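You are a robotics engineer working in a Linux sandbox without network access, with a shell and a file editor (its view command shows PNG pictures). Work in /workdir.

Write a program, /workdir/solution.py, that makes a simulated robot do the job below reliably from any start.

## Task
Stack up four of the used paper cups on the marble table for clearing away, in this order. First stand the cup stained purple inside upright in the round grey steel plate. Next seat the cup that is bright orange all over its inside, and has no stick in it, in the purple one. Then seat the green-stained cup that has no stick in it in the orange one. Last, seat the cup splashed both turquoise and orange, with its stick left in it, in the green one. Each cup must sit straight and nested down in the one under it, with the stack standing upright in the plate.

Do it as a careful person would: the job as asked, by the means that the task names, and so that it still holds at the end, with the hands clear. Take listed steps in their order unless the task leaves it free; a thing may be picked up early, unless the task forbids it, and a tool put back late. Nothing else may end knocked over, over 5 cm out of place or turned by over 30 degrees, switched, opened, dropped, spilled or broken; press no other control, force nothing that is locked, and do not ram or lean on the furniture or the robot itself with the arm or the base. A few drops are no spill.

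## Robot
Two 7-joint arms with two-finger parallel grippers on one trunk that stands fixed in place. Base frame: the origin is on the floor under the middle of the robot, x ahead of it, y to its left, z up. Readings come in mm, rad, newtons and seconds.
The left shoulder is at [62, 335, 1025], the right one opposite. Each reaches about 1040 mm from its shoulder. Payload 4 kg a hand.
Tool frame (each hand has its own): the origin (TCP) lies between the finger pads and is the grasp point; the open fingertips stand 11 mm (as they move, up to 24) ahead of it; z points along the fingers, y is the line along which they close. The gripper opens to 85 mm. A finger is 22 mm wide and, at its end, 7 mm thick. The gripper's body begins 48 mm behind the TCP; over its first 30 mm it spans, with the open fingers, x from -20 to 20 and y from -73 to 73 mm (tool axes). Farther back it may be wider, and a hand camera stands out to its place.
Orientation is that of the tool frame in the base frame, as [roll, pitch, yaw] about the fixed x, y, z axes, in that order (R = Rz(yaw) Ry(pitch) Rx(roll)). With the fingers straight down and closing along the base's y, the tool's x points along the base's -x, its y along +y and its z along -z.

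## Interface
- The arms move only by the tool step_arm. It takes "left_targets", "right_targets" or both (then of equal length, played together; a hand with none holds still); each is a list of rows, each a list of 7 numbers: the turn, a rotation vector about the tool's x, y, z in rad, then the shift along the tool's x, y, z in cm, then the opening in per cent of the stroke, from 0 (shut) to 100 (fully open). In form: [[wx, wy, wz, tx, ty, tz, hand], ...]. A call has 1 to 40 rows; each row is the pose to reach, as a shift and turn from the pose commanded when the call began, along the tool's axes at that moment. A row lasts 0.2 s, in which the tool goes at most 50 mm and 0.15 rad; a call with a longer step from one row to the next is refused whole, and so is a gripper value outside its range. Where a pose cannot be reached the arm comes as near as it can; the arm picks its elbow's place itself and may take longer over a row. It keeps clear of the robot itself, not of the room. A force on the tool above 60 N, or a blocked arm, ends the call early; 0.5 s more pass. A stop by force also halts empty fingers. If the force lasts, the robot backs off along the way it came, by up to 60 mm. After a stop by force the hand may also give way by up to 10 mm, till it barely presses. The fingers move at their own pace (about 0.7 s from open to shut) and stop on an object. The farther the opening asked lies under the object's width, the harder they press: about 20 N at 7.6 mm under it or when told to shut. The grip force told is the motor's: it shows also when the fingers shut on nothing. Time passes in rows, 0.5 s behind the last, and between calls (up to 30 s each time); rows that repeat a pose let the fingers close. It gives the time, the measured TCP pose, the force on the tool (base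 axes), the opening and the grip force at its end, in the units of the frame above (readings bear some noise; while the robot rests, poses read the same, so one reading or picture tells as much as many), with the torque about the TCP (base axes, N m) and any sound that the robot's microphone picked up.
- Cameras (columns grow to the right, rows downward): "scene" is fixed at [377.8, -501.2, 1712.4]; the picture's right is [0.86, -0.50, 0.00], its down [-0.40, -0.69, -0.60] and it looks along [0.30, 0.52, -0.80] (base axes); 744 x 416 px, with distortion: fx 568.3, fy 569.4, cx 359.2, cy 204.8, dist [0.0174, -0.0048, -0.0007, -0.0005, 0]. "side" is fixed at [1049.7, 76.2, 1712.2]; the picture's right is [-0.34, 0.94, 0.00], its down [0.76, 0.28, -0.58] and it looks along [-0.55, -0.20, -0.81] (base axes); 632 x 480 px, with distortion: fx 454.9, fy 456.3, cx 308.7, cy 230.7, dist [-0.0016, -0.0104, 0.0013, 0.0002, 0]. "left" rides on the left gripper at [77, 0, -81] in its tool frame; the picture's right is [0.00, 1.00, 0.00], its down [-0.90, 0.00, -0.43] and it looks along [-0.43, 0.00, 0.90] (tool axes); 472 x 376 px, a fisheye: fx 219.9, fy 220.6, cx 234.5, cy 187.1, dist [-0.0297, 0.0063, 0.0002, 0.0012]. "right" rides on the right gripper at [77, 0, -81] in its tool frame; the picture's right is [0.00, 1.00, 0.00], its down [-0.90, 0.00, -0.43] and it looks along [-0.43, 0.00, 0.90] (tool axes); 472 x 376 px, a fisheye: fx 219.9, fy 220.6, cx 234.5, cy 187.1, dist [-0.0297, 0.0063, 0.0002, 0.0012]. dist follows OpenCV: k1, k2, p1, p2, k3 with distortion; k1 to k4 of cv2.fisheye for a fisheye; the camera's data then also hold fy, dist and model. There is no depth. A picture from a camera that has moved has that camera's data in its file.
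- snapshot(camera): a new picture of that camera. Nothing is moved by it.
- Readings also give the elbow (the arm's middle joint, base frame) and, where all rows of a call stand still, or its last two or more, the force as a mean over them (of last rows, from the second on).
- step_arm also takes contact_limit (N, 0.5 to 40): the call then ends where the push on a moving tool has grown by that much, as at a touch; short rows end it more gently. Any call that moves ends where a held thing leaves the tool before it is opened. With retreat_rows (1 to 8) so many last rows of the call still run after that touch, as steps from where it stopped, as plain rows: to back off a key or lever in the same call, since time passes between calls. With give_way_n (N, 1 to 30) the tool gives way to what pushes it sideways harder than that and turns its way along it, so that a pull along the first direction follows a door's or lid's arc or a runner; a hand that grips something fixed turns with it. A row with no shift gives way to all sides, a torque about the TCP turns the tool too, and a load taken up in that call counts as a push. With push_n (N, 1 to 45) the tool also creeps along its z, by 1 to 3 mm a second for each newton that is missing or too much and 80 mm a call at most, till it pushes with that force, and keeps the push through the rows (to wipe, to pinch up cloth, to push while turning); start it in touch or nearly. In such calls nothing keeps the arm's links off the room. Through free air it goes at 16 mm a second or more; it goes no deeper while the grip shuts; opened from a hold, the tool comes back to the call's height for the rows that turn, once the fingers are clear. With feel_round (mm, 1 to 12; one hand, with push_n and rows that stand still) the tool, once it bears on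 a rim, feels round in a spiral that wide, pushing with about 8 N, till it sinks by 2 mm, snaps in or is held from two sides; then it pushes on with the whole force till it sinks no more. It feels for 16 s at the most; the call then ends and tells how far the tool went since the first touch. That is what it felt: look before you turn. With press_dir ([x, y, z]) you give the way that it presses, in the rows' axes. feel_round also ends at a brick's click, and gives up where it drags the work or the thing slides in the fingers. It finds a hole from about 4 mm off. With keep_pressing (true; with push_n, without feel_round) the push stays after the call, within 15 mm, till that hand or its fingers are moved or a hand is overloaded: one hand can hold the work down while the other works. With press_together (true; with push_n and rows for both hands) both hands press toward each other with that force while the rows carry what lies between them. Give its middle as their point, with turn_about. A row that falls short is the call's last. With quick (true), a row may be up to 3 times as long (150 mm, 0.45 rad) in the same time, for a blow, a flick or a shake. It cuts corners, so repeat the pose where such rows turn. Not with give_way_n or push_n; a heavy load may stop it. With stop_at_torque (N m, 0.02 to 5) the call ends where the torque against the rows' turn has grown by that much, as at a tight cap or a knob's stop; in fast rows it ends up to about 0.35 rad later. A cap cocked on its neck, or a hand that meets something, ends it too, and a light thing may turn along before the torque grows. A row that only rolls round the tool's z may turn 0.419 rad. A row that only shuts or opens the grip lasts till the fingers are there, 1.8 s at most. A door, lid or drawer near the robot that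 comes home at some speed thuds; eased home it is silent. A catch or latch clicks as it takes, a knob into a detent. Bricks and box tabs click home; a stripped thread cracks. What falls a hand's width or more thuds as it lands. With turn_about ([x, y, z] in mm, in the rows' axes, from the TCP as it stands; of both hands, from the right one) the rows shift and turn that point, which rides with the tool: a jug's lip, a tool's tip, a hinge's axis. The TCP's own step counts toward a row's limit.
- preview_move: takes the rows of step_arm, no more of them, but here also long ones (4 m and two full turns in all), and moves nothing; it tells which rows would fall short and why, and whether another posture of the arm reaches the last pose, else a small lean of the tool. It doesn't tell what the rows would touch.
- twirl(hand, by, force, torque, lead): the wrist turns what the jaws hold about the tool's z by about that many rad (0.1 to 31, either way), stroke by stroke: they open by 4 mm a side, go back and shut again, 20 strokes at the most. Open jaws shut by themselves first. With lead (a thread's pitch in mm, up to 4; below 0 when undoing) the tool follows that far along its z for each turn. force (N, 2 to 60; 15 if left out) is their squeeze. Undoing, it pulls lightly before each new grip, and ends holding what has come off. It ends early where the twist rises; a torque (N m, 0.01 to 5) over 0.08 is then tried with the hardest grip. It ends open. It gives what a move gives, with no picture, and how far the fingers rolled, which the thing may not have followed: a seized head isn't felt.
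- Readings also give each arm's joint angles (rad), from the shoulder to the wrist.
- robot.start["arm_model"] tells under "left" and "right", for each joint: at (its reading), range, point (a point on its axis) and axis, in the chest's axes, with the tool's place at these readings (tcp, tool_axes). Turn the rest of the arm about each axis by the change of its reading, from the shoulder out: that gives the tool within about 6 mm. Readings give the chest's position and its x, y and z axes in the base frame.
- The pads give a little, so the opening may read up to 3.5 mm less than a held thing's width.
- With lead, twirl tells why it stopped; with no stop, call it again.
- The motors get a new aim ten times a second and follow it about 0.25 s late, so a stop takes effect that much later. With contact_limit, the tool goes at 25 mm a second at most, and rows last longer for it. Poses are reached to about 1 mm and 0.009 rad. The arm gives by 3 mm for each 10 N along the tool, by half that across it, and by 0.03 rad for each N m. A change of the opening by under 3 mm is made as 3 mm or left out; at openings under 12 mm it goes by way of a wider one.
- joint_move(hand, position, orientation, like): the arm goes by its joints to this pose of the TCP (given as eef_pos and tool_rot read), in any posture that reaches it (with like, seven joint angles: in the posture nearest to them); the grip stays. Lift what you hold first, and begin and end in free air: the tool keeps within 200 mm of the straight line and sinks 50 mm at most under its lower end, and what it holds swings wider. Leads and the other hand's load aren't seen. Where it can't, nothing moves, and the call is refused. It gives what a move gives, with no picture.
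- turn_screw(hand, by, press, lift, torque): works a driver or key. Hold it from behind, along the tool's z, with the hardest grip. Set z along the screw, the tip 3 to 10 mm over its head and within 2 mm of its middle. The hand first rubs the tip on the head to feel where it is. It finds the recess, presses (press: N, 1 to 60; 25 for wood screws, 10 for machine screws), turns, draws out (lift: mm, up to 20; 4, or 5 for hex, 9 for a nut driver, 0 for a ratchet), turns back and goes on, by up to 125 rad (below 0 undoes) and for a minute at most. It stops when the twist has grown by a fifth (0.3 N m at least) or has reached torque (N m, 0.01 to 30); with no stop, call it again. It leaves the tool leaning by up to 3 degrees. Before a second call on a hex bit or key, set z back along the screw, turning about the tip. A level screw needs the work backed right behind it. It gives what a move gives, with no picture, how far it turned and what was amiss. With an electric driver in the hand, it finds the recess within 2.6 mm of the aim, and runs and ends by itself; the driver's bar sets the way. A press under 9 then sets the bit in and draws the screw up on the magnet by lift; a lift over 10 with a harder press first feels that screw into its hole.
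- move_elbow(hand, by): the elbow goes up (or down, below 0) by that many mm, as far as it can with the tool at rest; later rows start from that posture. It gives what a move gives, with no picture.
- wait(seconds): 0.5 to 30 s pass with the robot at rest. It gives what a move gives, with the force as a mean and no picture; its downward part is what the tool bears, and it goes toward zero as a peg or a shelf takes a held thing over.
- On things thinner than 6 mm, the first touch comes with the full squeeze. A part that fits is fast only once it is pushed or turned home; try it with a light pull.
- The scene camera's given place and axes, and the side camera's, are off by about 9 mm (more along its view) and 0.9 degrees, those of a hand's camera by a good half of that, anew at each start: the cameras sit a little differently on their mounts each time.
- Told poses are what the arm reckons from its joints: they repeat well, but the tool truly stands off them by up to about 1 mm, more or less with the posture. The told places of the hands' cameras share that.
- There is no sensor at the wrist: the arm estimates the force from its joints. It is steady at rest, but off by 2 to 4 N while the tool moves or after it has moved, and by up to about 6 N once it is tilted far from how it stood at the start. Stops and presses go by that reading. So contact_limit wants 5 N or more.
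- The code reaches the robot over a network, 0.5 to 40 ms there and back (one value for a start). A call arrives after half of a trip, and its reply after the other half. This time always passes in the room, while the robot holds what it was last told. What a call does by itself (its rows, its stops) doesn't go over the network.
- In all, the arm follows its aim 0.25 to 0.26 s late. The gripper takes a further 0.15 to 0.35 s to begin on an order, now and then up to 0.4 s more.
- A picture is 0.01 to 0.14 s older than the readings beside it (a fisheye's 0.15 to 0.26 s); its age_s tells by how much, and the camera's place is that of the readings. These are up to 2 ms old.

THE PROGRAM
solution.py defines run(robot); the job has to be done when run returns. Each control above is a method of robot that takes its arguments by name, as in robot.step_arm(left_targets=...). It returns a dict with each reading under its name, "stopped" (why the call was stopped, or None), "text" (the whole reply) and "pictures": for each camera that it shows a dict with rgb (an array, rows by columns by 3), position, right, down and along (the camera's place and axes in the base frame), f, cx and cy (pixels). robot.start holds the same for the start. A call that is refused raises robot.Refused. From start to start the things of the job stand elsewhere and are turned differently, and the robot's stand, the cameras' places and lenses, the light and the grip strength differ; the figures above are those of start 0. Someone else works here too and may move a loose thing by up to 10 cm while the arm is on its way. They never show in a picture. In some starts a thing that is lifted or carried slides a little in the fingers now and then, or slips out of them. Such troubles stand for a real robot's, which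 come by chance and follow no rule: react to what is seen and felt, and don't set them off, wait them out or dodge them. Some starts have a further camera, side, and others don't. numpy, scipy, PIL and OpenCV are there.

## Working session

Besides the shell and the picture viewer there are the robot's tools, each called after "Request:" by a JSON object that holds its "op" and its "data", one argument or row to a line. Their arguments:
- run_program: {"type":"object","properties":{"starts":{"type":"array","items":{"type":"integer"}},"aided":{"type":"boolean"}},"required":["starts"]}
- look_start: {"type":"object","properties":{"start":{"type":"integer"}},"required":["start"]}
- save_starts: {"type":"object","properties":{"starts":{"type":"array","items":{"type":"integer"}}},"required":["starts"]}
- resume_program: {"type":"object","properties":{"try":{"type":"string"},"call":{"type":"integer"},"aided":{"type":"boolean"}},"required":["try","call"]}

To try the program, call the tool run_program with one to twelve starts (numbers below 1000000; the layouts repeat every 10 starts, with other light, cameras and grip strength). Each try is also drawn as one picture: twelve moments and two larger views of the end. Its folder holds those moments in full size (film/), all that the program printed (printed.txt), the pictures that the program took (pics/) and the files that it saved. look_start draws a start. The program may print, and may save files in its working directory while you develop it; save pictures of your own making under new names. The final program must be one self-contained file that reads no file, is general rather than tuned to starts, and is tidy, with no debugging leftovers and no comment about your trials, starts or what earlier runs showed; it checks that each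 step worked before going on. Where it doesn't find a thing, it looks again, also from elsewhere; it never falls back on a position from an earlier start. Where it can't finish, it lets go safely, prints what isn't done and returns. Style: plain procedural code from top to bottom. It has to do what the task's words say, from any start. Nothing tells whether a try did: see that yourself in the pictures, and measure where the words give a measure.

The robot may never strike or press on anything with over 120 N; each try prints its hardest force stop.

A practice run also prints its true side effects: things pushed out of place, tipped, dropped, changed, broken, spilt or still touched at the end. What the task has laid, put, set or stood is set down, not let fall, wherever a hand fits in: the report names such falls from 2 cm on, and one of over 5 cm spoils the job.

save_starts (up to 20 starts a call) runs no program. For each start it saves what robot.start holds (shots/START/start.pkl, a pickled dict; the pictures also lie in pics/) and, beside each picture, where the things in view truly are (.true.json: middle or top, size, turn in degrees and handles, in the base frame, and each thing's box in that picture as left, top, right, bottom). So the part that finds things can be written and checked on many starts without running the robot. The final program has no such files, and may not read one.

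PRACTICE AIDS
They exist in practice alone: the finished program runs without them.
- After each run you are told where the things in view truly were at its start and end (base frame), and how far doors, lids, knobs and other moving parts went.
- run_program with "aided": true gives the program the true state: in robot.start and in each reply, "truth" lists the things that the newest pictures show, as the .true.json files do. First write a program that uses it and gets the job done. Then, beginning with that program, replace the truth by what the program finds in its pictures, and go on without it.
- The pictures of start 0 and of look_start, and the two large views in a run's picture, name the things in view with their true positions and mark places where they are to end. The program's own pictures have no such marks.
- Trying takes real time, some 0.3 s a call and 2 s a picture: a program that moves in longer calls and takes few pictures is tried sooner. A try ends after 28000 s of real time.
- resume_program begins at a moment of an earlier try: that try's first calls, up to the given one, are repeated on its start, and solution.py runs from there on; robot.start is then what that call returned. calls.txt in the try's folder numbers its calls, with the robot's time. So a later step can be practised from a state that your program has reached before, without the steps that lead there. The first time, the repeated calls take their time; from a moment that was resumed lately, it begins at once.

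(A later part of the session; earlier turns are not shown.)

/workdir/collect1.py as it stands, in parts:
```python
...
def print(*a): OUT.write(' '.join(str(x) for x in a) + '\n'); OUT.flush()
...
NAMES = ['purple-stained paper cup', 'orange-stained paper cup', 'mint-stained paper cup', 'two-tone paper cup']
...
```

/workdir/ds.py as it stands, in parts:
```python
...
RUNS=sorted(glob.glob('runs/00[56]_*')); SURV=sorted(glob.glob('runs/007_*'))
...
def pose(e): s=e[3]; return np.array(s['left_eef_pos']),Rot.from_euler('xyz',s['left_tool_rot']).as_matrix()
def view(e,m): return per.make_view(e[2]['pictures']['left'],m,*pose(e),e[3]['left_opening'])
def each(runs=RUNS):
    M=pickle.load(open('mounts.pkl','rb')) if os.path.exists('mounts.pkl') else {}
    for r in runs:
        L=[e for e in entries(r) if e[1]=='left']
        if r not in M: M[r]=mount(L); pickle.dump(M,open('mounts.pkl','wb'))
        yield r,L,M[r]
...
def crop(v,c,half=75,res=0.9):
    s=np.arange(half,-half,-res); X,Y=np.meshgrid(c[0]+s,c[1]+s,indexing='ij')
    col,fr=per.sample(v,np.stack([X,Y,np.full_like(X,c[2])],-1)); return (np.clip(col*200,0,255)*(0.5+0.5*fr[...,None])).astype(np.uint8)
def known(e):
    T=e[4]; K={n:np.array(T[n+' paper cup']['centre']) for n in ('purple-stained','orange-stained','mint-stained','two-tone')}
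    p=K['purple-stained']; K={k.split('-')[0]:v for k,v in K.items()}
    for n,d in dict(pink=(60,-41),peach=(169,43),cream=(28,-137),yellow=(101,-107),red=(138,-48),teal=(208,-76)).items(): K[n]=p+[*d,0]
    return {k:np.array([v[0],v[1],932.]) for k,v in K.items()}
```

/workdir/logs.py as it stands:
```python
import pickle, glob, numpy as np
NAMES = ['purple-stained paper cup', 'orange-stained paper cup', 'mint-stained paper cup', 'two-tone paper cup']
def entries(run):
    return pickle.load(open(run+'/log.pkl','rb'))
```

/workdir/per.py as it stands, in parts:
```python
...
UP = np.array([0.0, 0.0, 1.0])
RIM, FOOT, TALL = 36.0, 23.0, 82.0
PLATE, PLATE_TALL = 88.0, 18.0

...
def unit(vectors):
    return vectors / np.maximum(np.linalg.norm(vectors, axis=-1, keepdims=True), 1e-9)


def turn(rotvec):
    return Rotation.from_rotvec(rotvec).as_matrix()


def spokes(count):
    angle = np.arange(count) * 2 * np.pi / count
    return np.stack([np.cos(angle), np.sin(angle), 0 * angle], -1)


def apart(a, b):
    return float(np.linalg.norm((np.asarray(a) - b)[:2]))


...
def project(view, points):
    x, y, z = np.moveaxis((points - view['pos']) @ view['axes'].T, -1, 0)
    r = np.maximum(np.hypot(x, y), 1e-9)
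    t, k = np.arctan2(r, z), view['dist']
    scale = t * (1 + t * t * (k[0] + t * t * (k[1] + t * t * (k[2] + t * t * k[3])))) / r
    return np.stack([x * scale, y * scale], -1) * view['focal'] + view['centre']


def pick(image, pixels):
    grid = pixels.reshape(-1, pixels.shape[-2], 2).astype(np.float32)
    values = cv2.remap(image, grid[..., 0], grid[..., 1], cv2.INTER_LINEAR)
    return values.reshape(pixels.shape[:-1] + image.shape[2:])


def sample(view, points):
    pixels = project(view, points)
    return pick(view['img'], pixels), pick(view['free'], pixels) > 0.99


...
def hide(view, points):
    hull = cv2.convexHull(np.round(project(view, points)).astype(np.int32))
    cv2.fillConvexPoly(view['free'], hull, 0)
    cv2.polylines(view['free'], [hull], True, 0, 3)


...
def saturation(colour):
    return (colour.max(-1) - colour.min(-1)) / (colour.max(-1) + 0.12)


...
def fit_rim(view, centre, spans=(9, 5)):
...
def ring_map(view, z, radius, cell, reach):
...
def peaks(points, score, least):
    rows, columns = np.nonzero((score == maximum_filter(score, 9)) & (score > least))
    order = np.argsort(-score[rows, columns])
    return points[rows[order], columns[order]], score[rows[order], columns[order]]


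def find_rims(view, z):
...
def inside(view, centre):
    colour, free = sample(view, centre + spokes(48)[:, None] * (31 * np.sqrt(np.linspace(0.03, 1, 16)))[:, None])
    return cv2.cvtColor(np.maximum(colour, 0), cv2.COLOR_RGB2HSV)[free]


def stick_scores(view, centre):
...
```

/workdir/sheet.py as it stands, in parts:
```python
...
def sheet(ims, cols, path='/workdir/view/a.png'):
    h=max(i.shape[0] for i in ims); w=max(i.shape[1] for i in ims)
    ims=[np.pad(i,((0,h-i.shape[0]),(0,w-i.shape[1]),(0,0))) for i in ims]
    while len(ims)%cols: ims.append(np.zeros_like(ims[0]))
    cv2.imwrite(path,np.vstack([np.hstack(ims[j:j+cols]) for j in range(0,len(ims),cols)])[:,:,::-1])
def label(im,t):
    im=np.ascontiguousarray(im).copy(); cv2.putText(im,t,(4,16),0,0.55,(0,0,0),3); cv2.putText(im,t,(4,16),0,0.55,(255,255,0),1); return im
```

```bash
cd /workdir && cat >> per.py <<'E'


def stains(view, centre):
    hue, strength, _ = inside(view, centre).T
    hue = (hue + 140) % 360 - 140
    share = lambda rise, fall: np.interp(hue, rise + fall, [0, 1, 1, 0])
    tinted = np.interp(strength, [0.08, 0.16], [0, 1])
    vivid = np.interp(strength, [0.5, 0.62], [0, 1])
    warm = np.interp(strength, [0.2, 0.35], [0, 1])
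    orange = share([5, 10], [17, 23]) * vivid
    shares = np.array([share([-140, -120], [-25, -10]) * tinted, share([-25, -10], [5, 10]) * warm, orange,
                       share([5, 10], [45, 70]) * warm - orange, share([45, 70], [190, 220]) * tinted]).mean(1)
    return np.append(shares, 1 - shares.sum())


def find_plate(view, z):
    points, ring, _ = ring_map(view, z, PLATE, 3.0, 1.2 * (view['pos'][2] - z))
    best = None
    for centre, score in list(zip(*peaks(points, ring, 0.1)))[:8]:
        colour, free = sample(view, centre + spokes(60)[:, None] * (PLATE * np.array([0.55, 0.7, 0.85, 1.12, 1.25]))[:, None])
        light = colour.mean(-1)
        grey = (saturation(colour) < 0.2) & (light > 0.15) & (light < 0.8)
        inner, outer = free[:, :3], free[:, 3:]
        if inner.mean() < 0.25 or outer.mean() < 0.2: continue
        darker = np.median(light[:, 3:][outer]) - np.median(light[:, :3][inner])
        merit = score * grey[:, :3][inner].mean() ** 2 * np.clip(darker / 0.15, 0, 1)
        if best is None or merit > best[1]:
            best = centre, merit, score, grey[:, :3][inner].mean(), darker, inner.mean()
    return best


def cup_hull(centre, grow=3):
    return centre + np.vstack([spokes(24) * (RIM + grow), spokes(24) * (FOOT + grow) - TALL * UP])
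E
python - <<'E'
from ds import *; import collections
np.set_printoptions(linewidth=200,precision=2,suppress=True)
H=collections.defaultdict(list)
for r,L,m in each(SURV):
    vs=[view(e,m) for e in L]; RR=[per.find_rims(v,932) for v in vs]
    for k,c in known(L[0]).items():
        for v,R in zip(vs,RR):
            f=[f for f in R if per.apart(f['centre'],c)<20 and f['visible']>.7]
            if f: H[k].append(np.r_[per.stains(v,f[0]['centre']),per.stick_scores(v,f[0]['centre']).max()])
for r,L,m in each(RUNS):
    for e in L:
        if e[0][:-1] in('above','near','down','up'):
            k=int(e[0][-1]); c=np.array(e[4][NAMES[k]]['centre'])+[0,0,40.]; v=view(e,m); f=per.fit_rim(v,c)
            if f['support']>.7 and per.apart(c,f['centre'])<6: H[NAMES[k][:3]+'_'+e[0][:-1]].append(np.r_[per.stains(v,f['centre']),per.stick_scores(v,f['centre']).max()])
for k in H: h=np.array(H[k])*100; print(k.ljust(10),len(h),h.mean(0).round().astype(int),h.min(0).round().astype(int),h.max(0).round().astype(int))
pickle.dump(dict(H),open('H.pkl','wb'))
E
python - <<'E'
from ds import *; import collections
np.set_printoptions(linewidth=200,precision=2,suppress=True)
H=collections.defaultdict(list)
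for r,L,m in each(SURV+RUNS):
    for e in L:
        if e[0] in('over','overb','overc','overd','before0','carry0','low0','up0','up3'):
            v=view(e,m); c=np.array(e[4]['steel plate']['centre'])
            if e[0][:2] in('be','ca','lo'): per.hide(v,per.cup_hull(pose(e)[0]))
            b=per.find_plate(v,868)
            H[e[0]].append([999,0,0,0,0,0] if b is None else [per.apart(b[0],c),*b[1:]])
for k in H:
    h=np.array(H[k]); ok=h[:,0]<12; print(k,len(h),ok.sum(),'good: max err',h[ok,0].max().round(1) if ok.any() else 0,'min',h[ok,1:].min(0) if ok.any() else 0,'med',np.median(h[ok,1:],0),'bad merits',np.sort(h[~ok,1])[::-1][:5],h[~ok,0][np.argsort(-h[~ok,1])][:3])
E
```

```text
purple     33 [63  8  1 26  0  1 73] [44  5  0  4  0  0 52] [90 13  4 43  0  5 89]
orange     31 [ 0  1 87 12  0  0 43] [ 0  0 68  0  0  0 22] [  0   8 100  31   0   1  66]
mint       31 [ 0  0  0 38 61  1 47] [ 0  0  0 15 32  0 34] [ 0  0  0 66 84  2 63]
two        14 [ 0  1 53 31  0 15 89] [ 0  0 35 18  0  6 47] [ 0  2 68 54  1 26 98]
pink       36 [ 0 52 14 29  0  5 79] [ 0 35  6 19  0  1 71] [ 1 67 23 40  0 14 93]
peach      34 [ 0  0  0 91  0  9 62] [ 0  0  0 76  0  0 29] [ 0  0  2 99  0 22 91]
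cream      40 [ 0  0  0 99  0  1 69] [ 0  0  0 89  0  0 44] [  0   0   0 100   3   9  91]
yellow     34 [ 0  0  2 98  0  0 78] [ 0  0  0 96  0  0 58] [ 0  0  4 99  1  1 89]
red        33 [ 0 58 17 24  0  1 86] [ 0 40 11 13  0  0 62] [ 0 74 25 37  0  4 96]
teal       20 [ 0  0  0  6 90  5 85] [ 0  0  0  3 85  3 68] [ 0  0  0  9 93  7 96]
pur_above  23 [88  6  0  5  0  1 64] [84  5  0  0  0  0 50] [93  7  0  9  0  2 75]
pur_down   22 [78  6  0 14  0  2 69] [75  5  0 12  0  1 62] [80  9  0 16  0  3 79]
pur_up     20 [85  6  0  8  0  1 78] [80  5  0  6  0  0 73] [87  8  0 11  0  1 83]
ora_above  24 [ 0  2 97  1  0  0 38] [ 0  0 94  0  0  0 29] [ 0  4 99  2  0  0 50]
ora_down   22 [ 0  2 95  3  0  0 38] [ 0  0 93  1  0  0 28] [ 0  5 98  5  0  0 46]
ora_up     20 [ 0  4 95  2  0  0 75] [ 0  0 89  0  0  0 69] [ 0  9 99  4  0  0 84]
min_above  24 [ 0  0  0 32 68  1 42] [ 0  0  0 22 63  0 27] [ 0  0  0 36 77  1 54]
min_down   21 [ 0  0  0 44 56  0 44] [ 0  0  0 34 50  0 30] [ 0  0  0 50 65  1 86]
min_up     20 [ 0  0  0 33 66  1 79] [ 0  0  0 25 60  0 68] [ 0  0  0 40 75  1 93]
two_above  20 [ 0  2 60 28  0  9 96] [ 0  1 58 26  0  9 94] [ 0  5 62 31  0 11 98]
two_down   20 [ 0  2 52 35  0 10 88] [ 0  0 50 32  0  8 72] [ 0  5 55 38  1 13 98]
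two_up     20 [ 0  5 56 28  0 11 99] [ 0  2 51 25  0 10 96] [  0   9  59  31   1  13 100]
pur_near   14 [82  6  0 10  0  2 71] [80  5  0  9  0  1 64] [84  9  0 11  0  2 85]
ora_near   16 [ 0  1 96  2  0  0 41] [ 0  0 93  1  0  0 24] [ 0  4 99  7  0  0 59]
min_near   12 [ 0  0  0 37 62  0 42] [ 0  0  0 30 58  0 37] [ 0  0  0 41 69  1 47]
two_near   12 [ 0  2 56 32  0  9 98] [ 0  1 54 30  0  8 96] [ 0  5 58 34  0 11 99]
over 30 22 good: max err 11.8 min [0.57 0.57 0.99 0.25 0.65] med [0.64 0.64 1.   0.38 1.  ] bad merits [0.64 0.64 0.63 0.62 0.61] [12.02 13.   12.08]
overb 22 14 good: max err 10.5 min [0.4  0.4  1.   0.22 0.31] med [0.68 0.68 1.   0.37 0.7 ] bad merits [0.66 0.61 0.6  0.52 0.27] [14.65 15.67 16.45]
overc 10 1 good: max err 7.5 min [0.32 0.32 1.   0.53 0.27] med [0.32 0.32 1.   0.53 0.27] bad merits [0.54 0.12 0.1  0.06 0.05] [ 12.62 788.24 723.86]
overd 10 10 good: max err 7.7 min [0.58 0.58 1.   0.22 0.66] med [0.61 0.61 1.   0.37 0.91] bad merits [] []
before0 20 20 good: max err 10.3 min [0.6  0.6  0.96 0.34 0.62] med [0.64 0.65 1.   0.38 0.73] bad merits [] []
carry0 20 1 good: max err 9.9 min [0.48 0.48 1.   0.3  0.25] med [0.48 0.48 1.   0.3  0.25] bad merits [0.41 0.39 0.37 0.36 0.35] [219.55  28.38 243.51]
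low0 20 19 good: max err 9.1 min [0.54 0.54 1.   0.44 0.27] med [0.6  0.6  1.   0.48 0.29] bad merits [0.] [247.42]
up0 20 20 good: max err 7.5 min [0.44 0.66 0.8  0.44 1.  ] med [0.48 0.69 0.84 0.47 1.  ] bad merits [] []
up3 20 0 good: max err 0 min 0 med [nan nan nan nan nan] bad merits [0.44 0.44 0.4  0.4  0.39] [286.16 281.24 228.4 ]
numpy/_core/fromnumeric.py:3860: RuntimeWarning: Mean of empty slice.
  return _methods._mean(a, axis=axis, dtype=dtype,
numpy/_core/_methods.py:136: RuntimeWarning: invalid value encountered in divide
  ret = um.true_divide(
```

```bash
cd /workdir && python - <<'E'
from ds import *; from sheet import *; import cv2
ims=[]
for r,L,m in each([RUNS[i] for i in (8,11,14)]):
    for e in L:
        if e[0] in('over','before0','carry0','up3','before3','up2'):
            v=view(e,m); c=np.array(e[4]['steel plate']['centre']); c[2]=868
            if e[0][:2] in('be','ca','lo'): per.hide(v,per.cup_hull(pose(e)[0]))
            b=per.find_plate(v,868)
            im=crop(v,c,150,1.0); cv2.circle(im,(150,150),88,(0,255,0),1)
            if b is not None: cv2.circle(im,(int(150-(b[0]-c)[1]),int(150-(b[0]-c)[0])),88,(255,0,0),1)
            ims.append(label(im,e[0]))
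sheet(ims,6)
E
```

```text
(no output)
```

View /workdir/view/a.png

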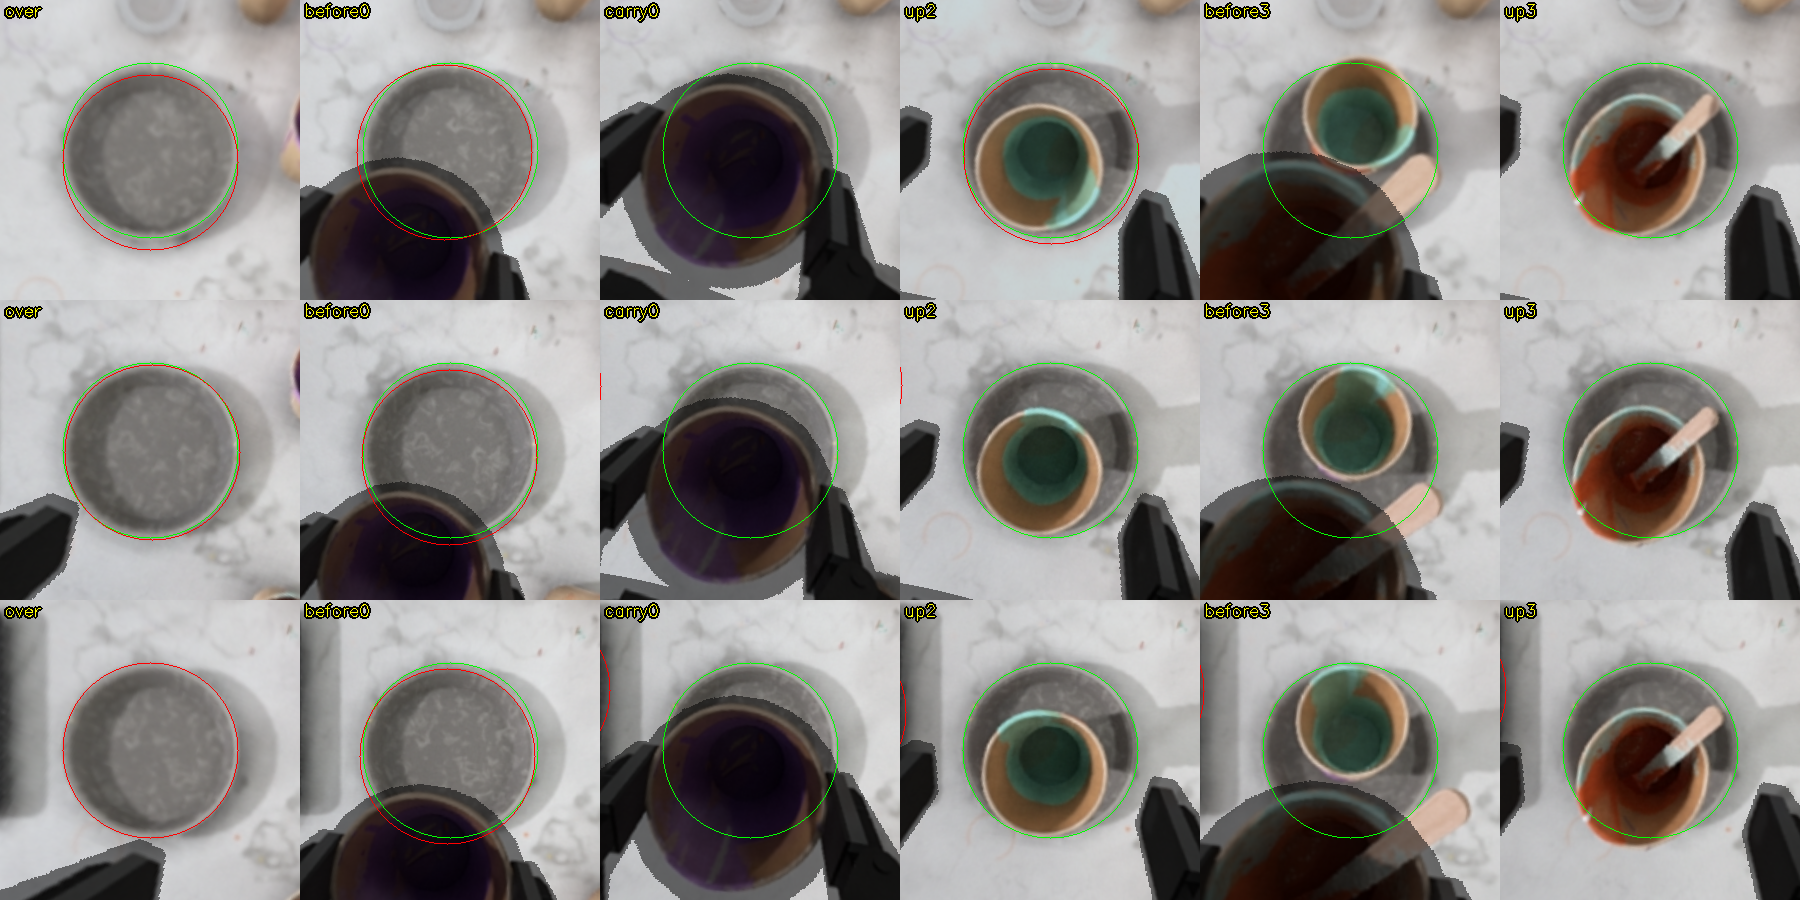

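```bash
cd /workdir && python - <<'E'
s=open('per.py').read()
a=s.index('def find_plate'); b=s.index('def cup_hull')
s=s[:a]+'''def find_plate(view, z):
    points, ring, _ = ring_map(view, z, PLATE, 3.0, 1.2 * (view['pos'][2] - z))
    best = None
    for centre, score in list(zip(*peaks(points, ring, 0.1)))[:8]:
        colour, free = sample(view, centre + spokes(60)[:, None] * (PLATE * np.array([0.4, 0.55, 0.7, 0.85, 1.15]))[:, None])
        light, inner, outer = colour.mean(-1), free[:, :4], free[:, 4]
        if inner.mean() < 0.15 or outer.mean() < 0.3: continue
        tone = np.median(light[:, :4][inner])
        grey = (saturation(colour) < 0.2) & (np.abs(light - tone) < 0.2) & (0.2 < tone < 0.75)
        merit = score * grey[:, :4][inner].mean() ** 2 * np.mean(light[outer, 4] > tone + 0.08) ** 2
        if best is None or merit > best[1]:
            best = centre, merit, score, grey[:, :4][inner].mean(), tone, inner.mean()
    return best


'''+s[b:]
s=s.replace("PLATE, PLATE_TALL = 88.0","PLATE, PLATE_TALL = 84.0")
s+='''

def cup_skin():
    depth = np.append(np.linspace(0, 76, 12), np.full(6, 76.0))
    radius = np.append(np.linspace(34.5, 21, 12), np.linspace(18, 3, 6))
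    return spokes(64)[:, None] * radius[:, None] - depth[:, None] * UP


def texture(view, sigma):
    img = np.log(view['img'] + 0.08)
    return cv2.GaussianBlur(img, (0, 0), sigma) - cv2.GaussianBlur(img, (0, 0), 4 * sigma)


def track(first, centre, view, carry_turn, carry_shift, sigmas=(4, 2, 1.2)):
    """carry: rigid motion of the tool from first to view."""
    skin = cup_skin()
    pixels = project(first, centre + skin)
    free = pick(first['free'], pixels) > 0.99
    spread = np.array([4, 4, 4, 0.15, 0.15, 0.1])
    def placed(m):
        return (centre + m[:3] + skin @ turn(m[3:]).T) @ carry_turn.T + carry_shift
    motion = np.zeros(6)
    for sigma in sigmas:
        wanted, now = pick(texture(first, sigma), pixels), texture(view, sigma)
        found = least_squares(lambda m: np.append((pick(now, project(view, placed(m))) - wanted)[free] / 0.05, m / spread),
                               motion, loss='soft_l1', x_scale=spread, jac=lambda m: None) if 0 else None
        res = lambda m: np.append((pick(now, project(view, placed(m))) - wanted)[free] / 0.05, m / spread)
        jac = lambda m: np.stack([(res(m + d) - res(m - d)) / (2 * d.sum()) for d in np.diag(spread / 12)], 1)
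        found = least_squares(res, motion, jac, loss='soft_l1', x_scale=spread, max_nfev=15)
        motion = found.x
    a, b = pick(now, project(view, placed(motion)))[free].ravel(), wanted[free].ravel()
    return carry_turn @ (centre + motion[:3]) + carry_shift, carry_turn @ turn(motion[3:]) @ UP, np.corrcoef(a, b)[0, 1]
'''
open('per.py','w').write(s)
E
python - <<'E' 2>&1 | grep -v -i warn
from ds import *; import collections
np.set_printoptions(linewidth=200,precision=2,suppress=True)
H=collections.defaultdict(list)
for r,L,m in each(SURV+RUNS):
    for e in L:
        if e[0] in('over','overb','overc','overd','before0','low0','up0','up3'):
            v=view(e,m); c=np.array(e[4]['steel plate']['centre'])
            if e[0][:2] in('be','ca','lo'): per.hide(v,per.cup_hull(pose(e)[0]))
            if e[0][:2]=='up': per.hide(v,per.cup_hull(np.array(e[4][NAMES[int(e[0][-1])]]['centre'])+[0,0,40]))
            b=per.find_plate(v,868)
            H[e[0]].append([999,0,0,0,0,0] if b is None else [per.apart(b[0],c),*b[1:]])
for k in H:
    h=np.array(H[k]); ok=h[:,0]<14; print(k,len(h),ok.sum(),'good: max err',h[ok,0].max().round(1) if ok.any() else 0,'min',h[ok,1:].min(0) if ok.any() else 0,'med',np.median(h[ok],0),'bad merits',np.sort(h[~ok,1])[::-1][:3],h[~ok,0][np.argsort(-h[~ok,1])][:3])
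E
cat > ttrack.py <<'E'
from ds import *; import time
np.set_printoptions(linewidth=200,precision=1,suppress=True)
TOP=['cup purple top','cup orange top','cup front top']
out=[]
for r,L,m in each(RUNS):
    for e in L:
        if e[0][:-1]=='held':
            k=int(e[0][-1]); v0=view(e,m); T0,R0=pose(e); f=per.fit_rim(v0,[T0[0],T0[1],932]); t0=e[4][NAMES[k]]; e0=e
        if e[0][:-1] in('carry',):
            v=view(e,m); T,R=pose(e); Q=R@R0.T; t=e[4][NAMES[k]]; tt=time.time()
            c,ax,cc=per.track(v0,f['centre'],v,Q,T-Q@T0)
            tilt=np.degrees(np.arccos(ax[2])); mid=c-40*ax; off0=np.array(t0['centre'])-(f['centre']-[0,0,40]); err=mid+Q@off0-t['centre']
            out.append([k,t['tilt'],tilt,*err,cc])
            if t['tilt']>2.5 or abs(tilt-t['tilt'])>1.5 or np.abs(err).max()>2.5: print(r[9:],k,'true tilt %.1f (at grasp %.1f) est %.1f'%(t['tilt'],t0['tilt'],tilt),'err',err,'slide',(c-T)-Q@(f['centre']-T0),'cc %.2f'%cc,'%.1fs'%(time.time()-tt))
o=np.array(out); print(len(o),'tilt err sd',np.std(o[:,2]-o[:,1]),np.mean(o[:,2]-o[:,1]),'pos sd',o[:,3:6].std(0),'cc',[round(o[o[:,0]==k,6].min(),2) for k in range(4)])
E
python ttrack.py
```

```text
over 30 28 good: max err 7.2 min [0.47 0.64 0.96 0.52 0.36] med [1.99 0.68 0.78 1.   0.58 1.  ] bad merits [0.4  0.26] [46.2  44.39]
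overb 22 15 good: max err 8.7 min [0.18 0.41 0.92 0.56 0.24] med [5.21 0.35 0.72 0.99 0.6  0.87] bad merits [0.31 0.21 0.19] [47.02 55.49 52.06]
overc 10 2 good: max err 6.3 min [0.08 0.34 0.57 0.41 0.22] med [4.88 0.18 0.43 0.79 0.48 0.23] bad merits [0.04 0.04 0.04] [708.11 787.62 696.21]
overd 10 10 good: max err 4.2 min [0.44 0.67 0.99 0.53 0.76] med [2.2  0.76 0.78 1.   0.56 0.97] bad merits [] []
before0 20 20 good: max err 4.8 min [0.63 0.71 0.93 0.54 0.65] med [2.44 0.76 0.78 1.   0.57 0.82] bad merits [] []
low0 20 19 good: max err 4.7 min [0.54 0.57 0.95 0.38 0.17] med [3.38 0.59 0.61 1.   0.45 0.21] bad merits [0.08] [30.24]
up0 20 20 good: max err 4.2 min [0.7  0.79 0.93 0.37 0.39] med [2.41 0.78 0.82 0.98 0.41 0.4 ] bad merits [] []
up3 20 18 good: max err 4.7 min [0.33 0.63 0.71 0.43 0.17] med [2.13 0.44 0.67 0.81 0.5  0.21] bad merits [0.22 0.18] [260.12 283.14]
start12 1 true tilt 0.0 (at grasp 0.0) est 2.5 err [-0.6 -0.2 -1.7] slide [-3.   0.1 -2.5] cc 0.54 0.2s
start12 2 true tilt 1.0 (at grasp 0.0) est 2.9 err [-1.7  0.9 -2.6] slide [-2.6  2.5 -4.4] cc 0.51 0.2s
start4 0 true tilt 1.0 (at grasp 0.0) est 0.9 err [ 0.1 -0.  -3. ] slide [-0.2  0.7 -3.5] cc 0.77 0.3s
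start4 1 true tilt 1.0 (at grasp 1.0) est 2.8 err [-0.8  0.6 -4. ] slide [-2.7  2.  -4.4] cc 0.59 0.2s
start4 2 true tilt 1.0 (at grasp 0.0) est 1.8 err [-1.1  0.7 -3.7] slide [-1.8  1.1 -4.5] cc 0.72 0.2s
start5 1 true tilt 1.0 (at grasp 0.0) est 3.6 err [-1.   0.4 -5.3] slide [-0.7  3.1 -6. ] cc 0.59 0.2s
start6 0 true tilt 0.0 (at grasp 0.0) est 0.6 err [-0.1  0.2 -2.9] slide [-0.5  0.2 -3.3] cc 0.80 0.2s
start6 2 true tilt 3.0 (at grasp 0.0) est 3.2 err [ 0.2  0.4 -0.9] slide [-2.9  1.5 -0.5] cc 0.67 0.2s
start6 3 true tilt 4.0 (at grasp 0.0) est 3.6 err [-0.7  0.7 -3.2] slide [-3.   1.6 -3.7] cc 0.84 0.2s
start7 1 true tilt 0.0 (at grasp 0.0) est 2.4 err [-1.4  0.6 -4.7] slide [-2.6  1.9 -5.8] cc 0.54 0.2s
start7 2 true tilt 0.0 (at grasp 0.0) est 8.1 err [ -5.9   1.  -12.5] slide [-10.7   1.2 -14.3] cc 0.53 0.3s
start8 1 true tilt 1.0 (at grasp 1.0) est 4.3 err [-1.5  1.  -5.2] slide [-3.2  3.6 -4.9] cc 0.56 0.2s
start8 2 true tilt 3.0 (at grasp 0.0) est 2.8 err [-0.7  0.5 -2.4] slide [-2.1  1.3 -0.9] cc 0.62 0.2s
start9 0 true tilt 5.0 (at grasp 0.0) est 4.6 err [-0.2  1.4 -2.2] slide [-0.8  0.6  0.1] cc 0.74 0.2s
start9 2 true tilt 1.0 (at grasp 1.0) est 2.0 err [ 0.6  0.9 -7.4] slide [-0.3  2.  -7.5] cc 0.68 0.3s
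start11 1 true tilt 3.0 (at grasp 0.0) est 3.5 err [-0.6 -0.3 -0.3] slide [-3.3  0.7  0.3] cc 0.54 0.3s
start11 2 true tilt 0.0 (at grasp 0.0) est 1.7 err [ 0.3  0.4 -1.5] slide [-1.1  1.5 -2.2] cc 0.63 0.3s
start11 3 true tilt 6.0 (at grasp 0.0) est 4.0 err [-1.6 -0.1 -2. ] slide [-1.5  0.1 -9.2] cc 0.77 0.2s
start14 1 true tilt 3.0 (at grasp 0.0) est 4.9 err [-1.3 -0.1 -3.8] slide [-4.2  2.8 -4.1] cc 0.65 0.3s
start15 1 true tilt 0.0 (at grasp 0.0) est 2.6 err [-0.4  1.  -2.1] slide [-1.2  2.4 -2.7] cc 0.66 0.3s
start15 2 true tilt 0.0 (at grasp 0.0) est 2.5 err [-0.3  0.4 -1.9] slide [-0.6  2.1 -2.3] cc 0.78 0.2s
start17 2 true tilt 8.0 (at grasp 0.0) est 7.1 err [-0.3 -0.5 -0.6] slide [-4.   0.9 -3.8] cc 0.62 0.2s
start18 1 true tilt 0.0 (at grasp 0.0) est 2.9 err [-0.9  1.1 -2.8] slide [-2.7  2.7 -3.2] cc 0.64 0.1s
start19 1 true tilt 3.0 (at grasp 0.0) est 5.0 err [-2.2  2.1 -6.5] slide [-6.8  3.1 -7.6] cc 0.47 0.2s
start19 2 true tilt 1.0 (at grasp 0.0) est 3.2 err [-1.2  1.4 -0.8] slide [-3.3  2.2 -2.3] cc 0.52 0.2s
start22 1 true tilt 0.0 (at grasp 0.0) est 3.1 err [-0.5 -0.3 -1. ] slide [-2.4 -2.2 -1.5] cc 0.52 0.2s
start22 2 true tilt 1.0 (at grasp 1.0) est 4.0 err [-1.6  0.1 -3.1] slide [-1.2  3.5 -2.8] cc 0.66 0.3s
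start23 0 true tilt 3.0 (at grasp 0.0) est 2.5 err [ 0.   0.2 -1.3] slide [-2.1  0.6  0.2] cc 0.78 0.2s
start23 1 true tilt 0.0 (at grasp 0.0) est 1.1 err [-0.6  1.2 -2.5] slide [-0.8  1.4 -3. ] cc 0.65 0.2s
80 tilt err sd 1.2544298213904028 0.9439739656876298 pos sd [0.8 0.6 1.9] cc [np.float64(0.71), np.float64(0.47), np.float64(0.51), np.float64(0.77)]
```

```bash
cd /workdir && python - <<'E'
from ds import *; from sheet import *; import cv2
A=[];B=[]
want={'start7':(1,2),'start8':(1,),'start19':(1,),'start17':(2,),'start11':(3,),'start9':(0,2)}
for r,L,m in each(RUNS):
    for e in L:
        if e[0][:-1] in('held','carry') and int(e[0][-1]) in want.get(r[9:],()):
            im=e[2]['pictures']['left']['rgb'][170:340,150:320]; im=cv2.resize(((im/255.)**.7*255).astype(np.uint8),None,fx=1.35,fy=1.35,interpolation=cv2.INTER_CUBIC)
            (A if e[0][0]=='h' else B).append(label(im,r[9:]+' t%d'%e[4][NAMES[int(e[0][-1])]]['tilt']))
sheet(A+B,len(A))
E
```

```text
(no output)
```

View /workdir/view/a.png

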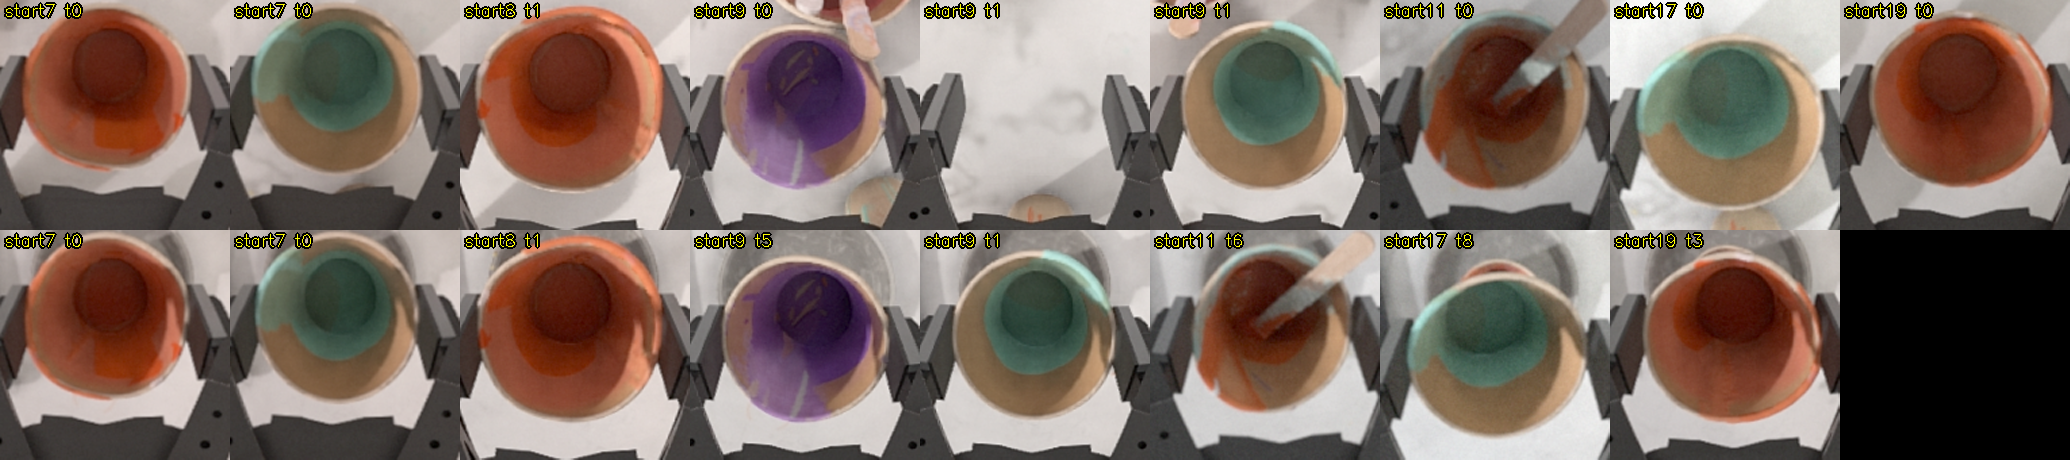

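```bash
cd /workdir && python - <<'E'
s=open('per.py').read()
s=s[:s.index('def cup_skin')]+'''def floor_patch(view, centre, axes, half):
    steps = np.arange(-half, half + 0.1, 0.8)
    x, y = np.meshgrid(steps, steps)
    img = np.log(sample(view, centre + x[..., None] * axes[:, 0] + y[..., None] * axes[:, 1])[0] + 0.08)
    return cv2.GaussianBlur(img, (0, 0), 1.2) - cv2.GaussianBlur(img, (0, 0), 5), np.hypot(x, y)


def track(first, rim, view, Q, shift, rad=27):
    centre = Q @ rim['centre'] + shift
    now = fit_rim(view, centre)
    top = view['pos'] + (now['centre'] - view['pos']) * rim['radius'] / now['radius']
    wanted, r = floor_patch(first, rim['centre'] - DEEP * UP, np.eye(3), 28)
    patch = floor_patch(view, top - DEEP * UP, Q, 48)[0]
    match = cv2.matchTemplate(np.tanh(patch / 0.06), np.tanh(wanted / 0.06), cv2.TM_CCOEFF_NORMED, mask=np.uint8(r < rad))
    row, column = np.unravel_index(np.argmax(np.nan_to_num(match)), match.shape)
    aside = Q @ [column * 0.8 - 20, row * 0.8 - 20, 0]
    return top, unit(DEEP * UP - aside), match[row, column]
'''
s=s.replace("RIM, FOOT, TALL = 36.0, 23.0, 82.0","RIM, FOOT, TALL, DEEP = 36.0, 23.0, 82.0, 76.0")
open('per.py','w').write(s)
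E
sed -i "s/per.track(v0,f\['centre'\],v/per.track(v0,f,v/; s/t\['tilt'\]>2.5 or abs/t['tilt']>3.5 or abs/" ttrack.py; python ttrack.py
```

```text
start13 0 true tilt 0.0 (at grasp 0.0) est 0.9 err [ 1.1 -1.2  3. ] slide [ 2.2 -1.4  2.6] cc 0.67 0.0s
start6 3 true tilt 4.0 (at grasp 0.0) est 1.3 err [ 0.6 -0.6 -0.2] slide [-0.9 -1.2 -0.7] cc 0.81 0.0s
start7 0 true tilt 0.0 (at grasp 0.0) est 1.3 err [ 1.5 -0.7  3. ] slide [ 1.8 -1.1  2.5] cc 0.82 0.0s
start9 0 true tilt 5.0 (at grasp 0.0) est 3.5 err [1.2 0.1 1.7] slide [ 0.9 -1.5  4.1] cc 0.81 0.0s
start11 3 true tilt 6.0 (at grasp 0.0) est 4.3 err [-3.3  1.5 -6.1] slide [ -4.    2.3 -13.3] cc 0.65 0.0s
start14 3 true tilt 0.0 (at grasp 0.0) est 1.7 err [0.6 0.2 2.9] slide [ 2.1 -0.5  3.1] cc 0.86 0.0s
start15 0 true tilt 0.0 (at grasp 0.0) est 1.9 err [ 0.2 -1.4  3.2] slide [ 1.6 -2.   2.9] cc 0.78 0.0s
start15 3 true tilt 0.0 (at grasp 0.0) est 1.8 err [ 1.1 -1.2  3.4] slide [ 1.4 -2.1  2.6] cc 0.85 0.0s
start17 0 true tilt 0.0 (at grasp 0.0) est 0.9 err [ 0.5 -1.3  2.8] slide [ 1.4 -1.4  2.2] cc 0.73 0.0s
start17 2 true tilt 8.0 (at grasp 0.0) est 3.4 err [-0.  -0.6 -0.7] slide [-1.4  2.4 -3.6] cc 0.53 0.0s
start18 0 true tilt 0.0 (at grasp 1.0) est 1.3 err [0.9 0.  3.1] slide [ 1.7 -1.8  2.9] cc 0.82 0.0s
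start19 0 true tilt 0.0 (at grasp 0.0) est 1.3 err [ 0.6 -1.9  3.9] slide [ 2.  -2.   3.5] cc 0.83 0.0s
start21 0 true tilt 0.0 (at grasp 0.0) est 1.3 err [ 0.6 -0.7  3.1] slide [ 2.2 -1.5  3. ] cc 0.77 0.0s
start22 0 true tilt 0.0 (at grasp 0.0) est 1.9 err [ 1.  -1.9  3.6] slide [ 2.3 -2.   3.7] cc 0.81 0.0s
start22 3 true tilt 0.0 (at grasp 0.0) est 2.5 err [ 1.6 -1.6  5.3] slide [ 3.1 -3.2  4.4] cc 0.79 0.0s
start23 0 true tilt 3.0 (at grasp 0.0) est 2.5 err [ 1.1 -0.3  3.1] slide [ 0.2 -0.5  4.5] cc 0.72 0.0s
80 tilt err sd 1.0178584772962642 0.22014111000569678 pos sd [0.8 0.7 1.6] cc [np.float64(0.67), np.float64(0.46), np.float64(0.52), np.float64(0.65)]
```

```bash
cd /workdir && cat >> per.py <<'E'


def cup_skin():
    depth = np.append(np.linspace(0, DEEP, 24), np.full(12, DEEP))
    radius = np.append(np.linspace(35, 22, 24), np.linspace(20.5, 4, 12))
    return spokes(96)[:, None] * radius[:, None] - depth[:, None] * UP


def marks(view, img, points, soft):
    tones = pick(img, project(view, points))
    tones = np.concatenate([tones.mean(-1, keepdims=True), CH * (tones - tones.mean(-1, keepdims=True))], -1)
    return np.tanh(np.stack([tones[:, 2:] - tones[:, :-2], (np.roll(tones, 1, 0) - np.roll(tones, -1, 0))[:, 1:-1]], -1) / soft)

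CH = 2
def track2(first, rim, view, Q, shift, sigmas=(3, 1.2), soft=0.08):
    skin, centre = cup_skin(), rim['centre']
    free = sample(first, centre + skin)[1][:, 1:-1]
    spread = np.array([4, 4, 4, 0.15, 0.15, 0.1])
    placed = lambda m: (centre + m[:3] + skin @ turn(m[3:]).T) @ Q.T + shift
    motion = np.zeros(6)
    for sigma in sigmas:
        before, now = (cv2.GaussianBlur(np.log(v['img'] + 0.08), (0, 0), sigma) for v in (first, view))
        wanted = marks(first, before, centre + skin, soft)[free].ravel()
        res = lambda m: np.append((marks(view, now, placed(m), soft)[free].ravel() - wanted) / 0.25, m / spread)
        jac = lambda m: np.stack([(res(m + d) - res(m - d)) / (2 * d.sum()) for d in np.diag(spread / 10)], 1)
        motion = least_squares(res, motion, jac, loss='cauchy', x_scale=spread, max_nfev=25).x
    return Q @ (centre + motion[:3]) + shift, Q @ turn(motion[3:]) @ UP, np.corrcoef(marks(view, now, placed(motion), soft)[free].ravel(), wanted)[0, 1]
E
sed -i "s/per.track(v0/per.track2(v0/" ttrack.py; python ttrack.py
```

```text
start6 0 true tilt 0.0 (at grasp 0.0) est 0.2 err [-0.   0.1 -2.8] slide [-0.1 -0.1 -3.2] cc 0.84 0.8s
start6 3 true tilt 4.0 (at grasp 0.0) est 3.0 err [ 0.3 -0.3 -2.2] slide [-1.3  0.2 -2.7] cc 0.83 0.6s
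start7 2 true tilt 0.0 (at grasp 0.0) est 0.3 err [-0.8  0.2 -2.9] slide [ 0.2  0.2 -4.3] cc 0.81 0.7s
start9 0 true tilt 5.0 (at grasp 0.0) est 4.7 err [0.3 1.1 0.1] slide [-0.5  0.4  2.4] cc 0.83 0.5s
start9 2 true tilt 1.0 (at grasp 1.0) est 0.6 err [ 1.   0.2 -2.6] slide [ 0.1  0.3 -2.6] cc 0.79 0.3s
start11 3 true tilt 6.0 (at grasp 0.0) est 4.0 err [-0.8  0.  -0.4] slide [-0.7  0.  -7.6] cc 0.72 0.5s
start17 2 true tilt 8.0 (at grasp 0.0) est 6.6 err [-1.6 -0.6 -3.4] slide [-3.6  0.2 -6.5] cc 0.66 0.5s
80 tilt err sd 0.4984059106316049 0.08794532162224777 pos sd [0.5 0.5 1. ] cc [np.float64(0.73), np.float64(0.58), np.float64(0.66), np.float64(0.72)]
```

```bash
cd /workdir && python - <<'E'
import glob,re
for r in sorted(glob.glob('runs/006_*')):
    out=[]
    for l in open(r+'/out.txt'):
        m=re.match(r'(close|lift|carry|touch) .*\] \[.*\] F \[(.*)\] op ([\d.]+) ([-\d.]+) (.*)',l)
        if m:
            z=float(l.split(']')[0].split(',')[-1])
            if m[1]=='close': out.append('%.0f/%.0f'%(float(m[3]),float(m[4])))
            elif m[1]=='carry': out.append('c%.0f'%float(m[4]))
            elif m[1]=='touch': out.append('z%.0f F%.0f%s |'%(z,float(m[2].split(',')[2]),'' if m[5]!='None' else '*'))
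    print(r[9:],*out)
E
grep -E "^close" runs/005_start12/*.txt | cut -c1-200 | awk '{print $(NF-2),$(NF-1)}' | tr '\n' ';'; grep -m2 touch runs/006_start10/out.txt; grep -m1 -A1 "EVENT lost" runs/006_start14/out.txt | cut -c1-600
```

```text
start10 74/0 72/0 71/8 c8 z938 F2* | 74/0 72/2 71/9 c9 z963 F3* | 74/0 73/7 c7 z986 F4* | 74/0 71/0 70/5 c5 z1015 F2* |
start11 74/0 72/1 71/9 c9 z939 F5* | 74/0 73/4 72/11 c9 z961 F6* | 75/0 74/7 c6 z984 F1 | 74/0 71/0 69/6 c5 z1012 F4* |
start14 74/0 72/11 74/0 71/0 70/9 c8 z938 F7* | 74/0 71/1 71/7 c7 z962 F6* | 74/0 73/8 c8 z985 F6* | 74/0 71/0 70/6 c6 z1015 F5* |
start15 74/0 72/2 71/10 c10 z938 F3* | 74/0 72/2 71/10 c11 z961 F1 | 74/1 73/7 c7 z983 F4* | 74/0 71/0 70/5 c5 z1012 F2* |
start16 74/0 72/0 70/10 c10 z937 F1* | 74/0 72/1 71/8 c9 z961 F2* | 75/1 74/7 c7 z984 F3* | 74/0 71/0 70/5 c6 z1012 F2* |
start17 74/0 72/2 71/9 c8 z939 F6* | 74/0 71/17 74/0 72/2 71/9 c10 z961 F6* | 74/0 73/6 c5 z984 F5* | 74/0 71/0 70/5 c4 z1014 F4* |
start18 74/0 72/1 71/9 c9 z938 F3* | 74/0 71/0 70/8 c9 z961 F4* | 74/0 73/5 c4 z983 F5* | 74/0 71/0 70/5 c5 z1012 F4* |
start19 74/0 72/2 71/6 c6 z938 F3* | 74/0 73/3 72/9 c7 z962 F5* | 75/0 74/6 c5 z983 F6* | 74/0 71/1 70/4 c4 z1010 F5* |
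start20 74/0 71/16 74/0 72/2 71/8 c8 z939 F5* | 74/0 72/12 74/0 72/1 71/9 c9 z962 F6* | 74/0 74/6 c6 z986 F6* | 74/0 71/0 70/4 c3 z1014 F5* |
start21 74/0 72/1 71/9 c8 z938 F4* | 74/0 73/3 72/12 c12 z962 F4* | 74/1 74/6 c6 z983 F3* | 74/0 71/0 70/3 69/12 c12 z1017 F6* |
start22 74/0 72/1 71/9 c9 z938 F5* | 74/0 73/4 c5 z958 F1* | 74/0 73/6 c6 z983 F4* | 74/0 71/1 70/6 c5 z1010 F1* |
start23 74/0 72/1 70/12 c11 z938 F4* | 74/0 68/0 69/5 c5 z959 F3* | 74/0 73/4 c5 z981 F4* | 74/0 71/0 69/7 c7 z1016 F5* |
66.3 28.9;65.1 20.3;63.2 0.1;69.8 22.5;66.7 22.7;touch 34.9 [793.1, 78.1, 938.4] [-3.14, -0.581, -0.339] F [2.9, 1.8, 2.3] op 71.2 8.1 None
touch 60.3 [794.8, 77.9, 962.6] [-3.136, -0.583, -0.333] F [-0.5, 0.7, 3.3] op 71.2 9.8 None
EVENT lost purple-stained paper cup stopped in row 4 (left hand): the held thing left the tool; the commanded pose is now the measured one d in row 4 (left hand): the held thing left the tool; the commanded pose is now the measured one {}
       lost0 pur [738, -79, 892] t0 y-91 | ora [568, -264, 892] t0 y13 | min [644, -116, 892] t0 y-90 | two [520, -40, 892] t0 y-90
```

```bash
cd /workdir && python - <<'E'
from ds import *
rows=[]
for r,L,m in each():
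    T=L[-1][4]; c=[np.array(T[n]['centre']) for n in NAMES]; y=[T[n]['yaw'] for n in NAMES]
    rows.append((int(r.split('start')[1])%10,r[9:],' | '.join('pitch %2.0f off %.0f tilt %.0f dyaw %4.0f'%(c[k][2]-c[k-1][2],per.apart(c[k],c[k-1]),T[NAMES[k]]['tilt'],(y[k]-y[k-1]+180)%360-180) for k in (1,2,3)),'p z %.0f t%.0f'%(c[0][2],T[NAMES[0]]['tilt'])))
for x in sorted(rows): print(*x[1:])
E
```

```text
start10 pitch 24 off 1 tilt 1 dyaw -122 | pitch 30 off 1 tilt 1 dyaw  -25 | pitch 26 off 0 tilt 1 dyaw  155 p z 896 t1
start20 pitch 25 off 1 tilt 1 dyaw -118 | pitch 30 off 0 tilt 1 dyaw  -28 | pitch 27 off 0 tilt 0 dyaw  155 p z 895 t1
start11 pitch 24 off 1 tilt 1 dyaw -162 | pitch 30 off 1 tilt 1 dyaw   93 | pitch 24 off 0 tilt 3 dyaw   69 p z 895 t0
start21 pitch 23 off 0 tilt 0 dyaw -161 | pitch 30 off 1 tilt 0 dyaw  101 | pitch 25 off 1 tilt 0 dyaw   67 p z 895 t0
start12 pitch 20 off 1 tilt 0 dyaw  162 | pitch 28 off 1 tilt 0 dyaw -154 | pitch 27 off 0 tilt 0 dyaw    1 p z 895 t0
start22 pitch 24 off 0 tilt 1 dyaw  164 | pitch 28 off 1 tilt 1 dyaw -161 | pitch 26 off 0 tilt 1 dyaw    2 p z 895 t0
start13 pitch 23 off 1 tilt 0 dyaw  -86 | pitch 28 off 1 tilt 0 dyaw  178 | pitch 26 off 0 tilt 0 dyaw  -87 p z 895 t0
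start23 pitch 21 off 1 tilt 1 dyaw  -88 | pitch 34 off 1 tilt 2 dyaw -179 | pitch 26 off 1 tilt 1 dyaw  -89 p z 895 t0
start14 pitch 24 off 1 tilt 1 dyaw  127 | pitch 30 off 1 tilt 0 dyaw -114 | pitch 26 off 1 tilt 1 dyaw    1 p z 895 t0
start4 pitch 24 off 0 tilt 0 dyaw  125 | pitch 29 off 0 tilt 1 dyaw -113 | pitch 27 off 0 tilt 1 dyaw   -1 p z 895 t0
start15 pitch 25 off 1 tilt 1 dyaw   21 | pitch 29 off 0 tilt 1 dyaw  -46 | pitch 26 off 1 tilt 1 dyaw   34 p z 895 t0
start5 pitch 25 off 1 tilt 1 dyaw   19 | pitch 28 off 1 tilt 1 dyaw  -45 | pitch 26 off 0 tilt 1 dyaw   35 p z 895 t0
start16 pitch 23 off 0 tilt 0 dyaw  -35 | pitch 30 off 0 tilt 1 dyaw   83 | pitch 26 off 1 tilt 1 dyaw  -41 p z 895 t0
start6 pitch 25 off 1 tilt 0 dyaw  -36 | pitch 30 off 1 tilt 0 dyaw   90 | pitch 24 off 0 tilt 1 dyaw  -37 p z 895 t0
start17 pitch 26 off 0 tilt 1 dyaw -150 | pitch 29 off 1 tilt 2 dyaw -180 | pitch 27 off 1 tilt 3 dyaw  -28 p z 895 t0
start7 pitch 25 off 0 tilt 0 dyaw -156 | pitch 29 off 1 tilt 1 dyaw -171 | pitch 27 off 0 tilt 1 dyaw  -27 p z 895 t0
start18 pitch 23 off 1 tilt 1 dyaw   54 | pitch 29 off 1 tilt 1 dyaw  -51 | pitch 26 off 0 tilt 1 dyaw    1 p z 895 t0
start8 pitch 23 off 0 tilt 1 dyaw   53 | pitch 28 off 1 tilt 2 dyaw  -53 | pitch 27 off 1 tilt 2 dyaw    1 p z 895 t0
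start19 pitch 23 off 0 tilt 0 dyaw  -18 | pitch 27 off 0 tilt 1 dyaw  -36 | pitch 26 off 0 tilt 0 dyaw   60 p z 895 t0
start9 pitch 21 off 0 tilt 0 dyaw   -9 | pitch 28 off 1 tilt 1 dyaw  -49 | pitch 26 off 1 tilt 1 dyaw   67 p z 895 t0
```

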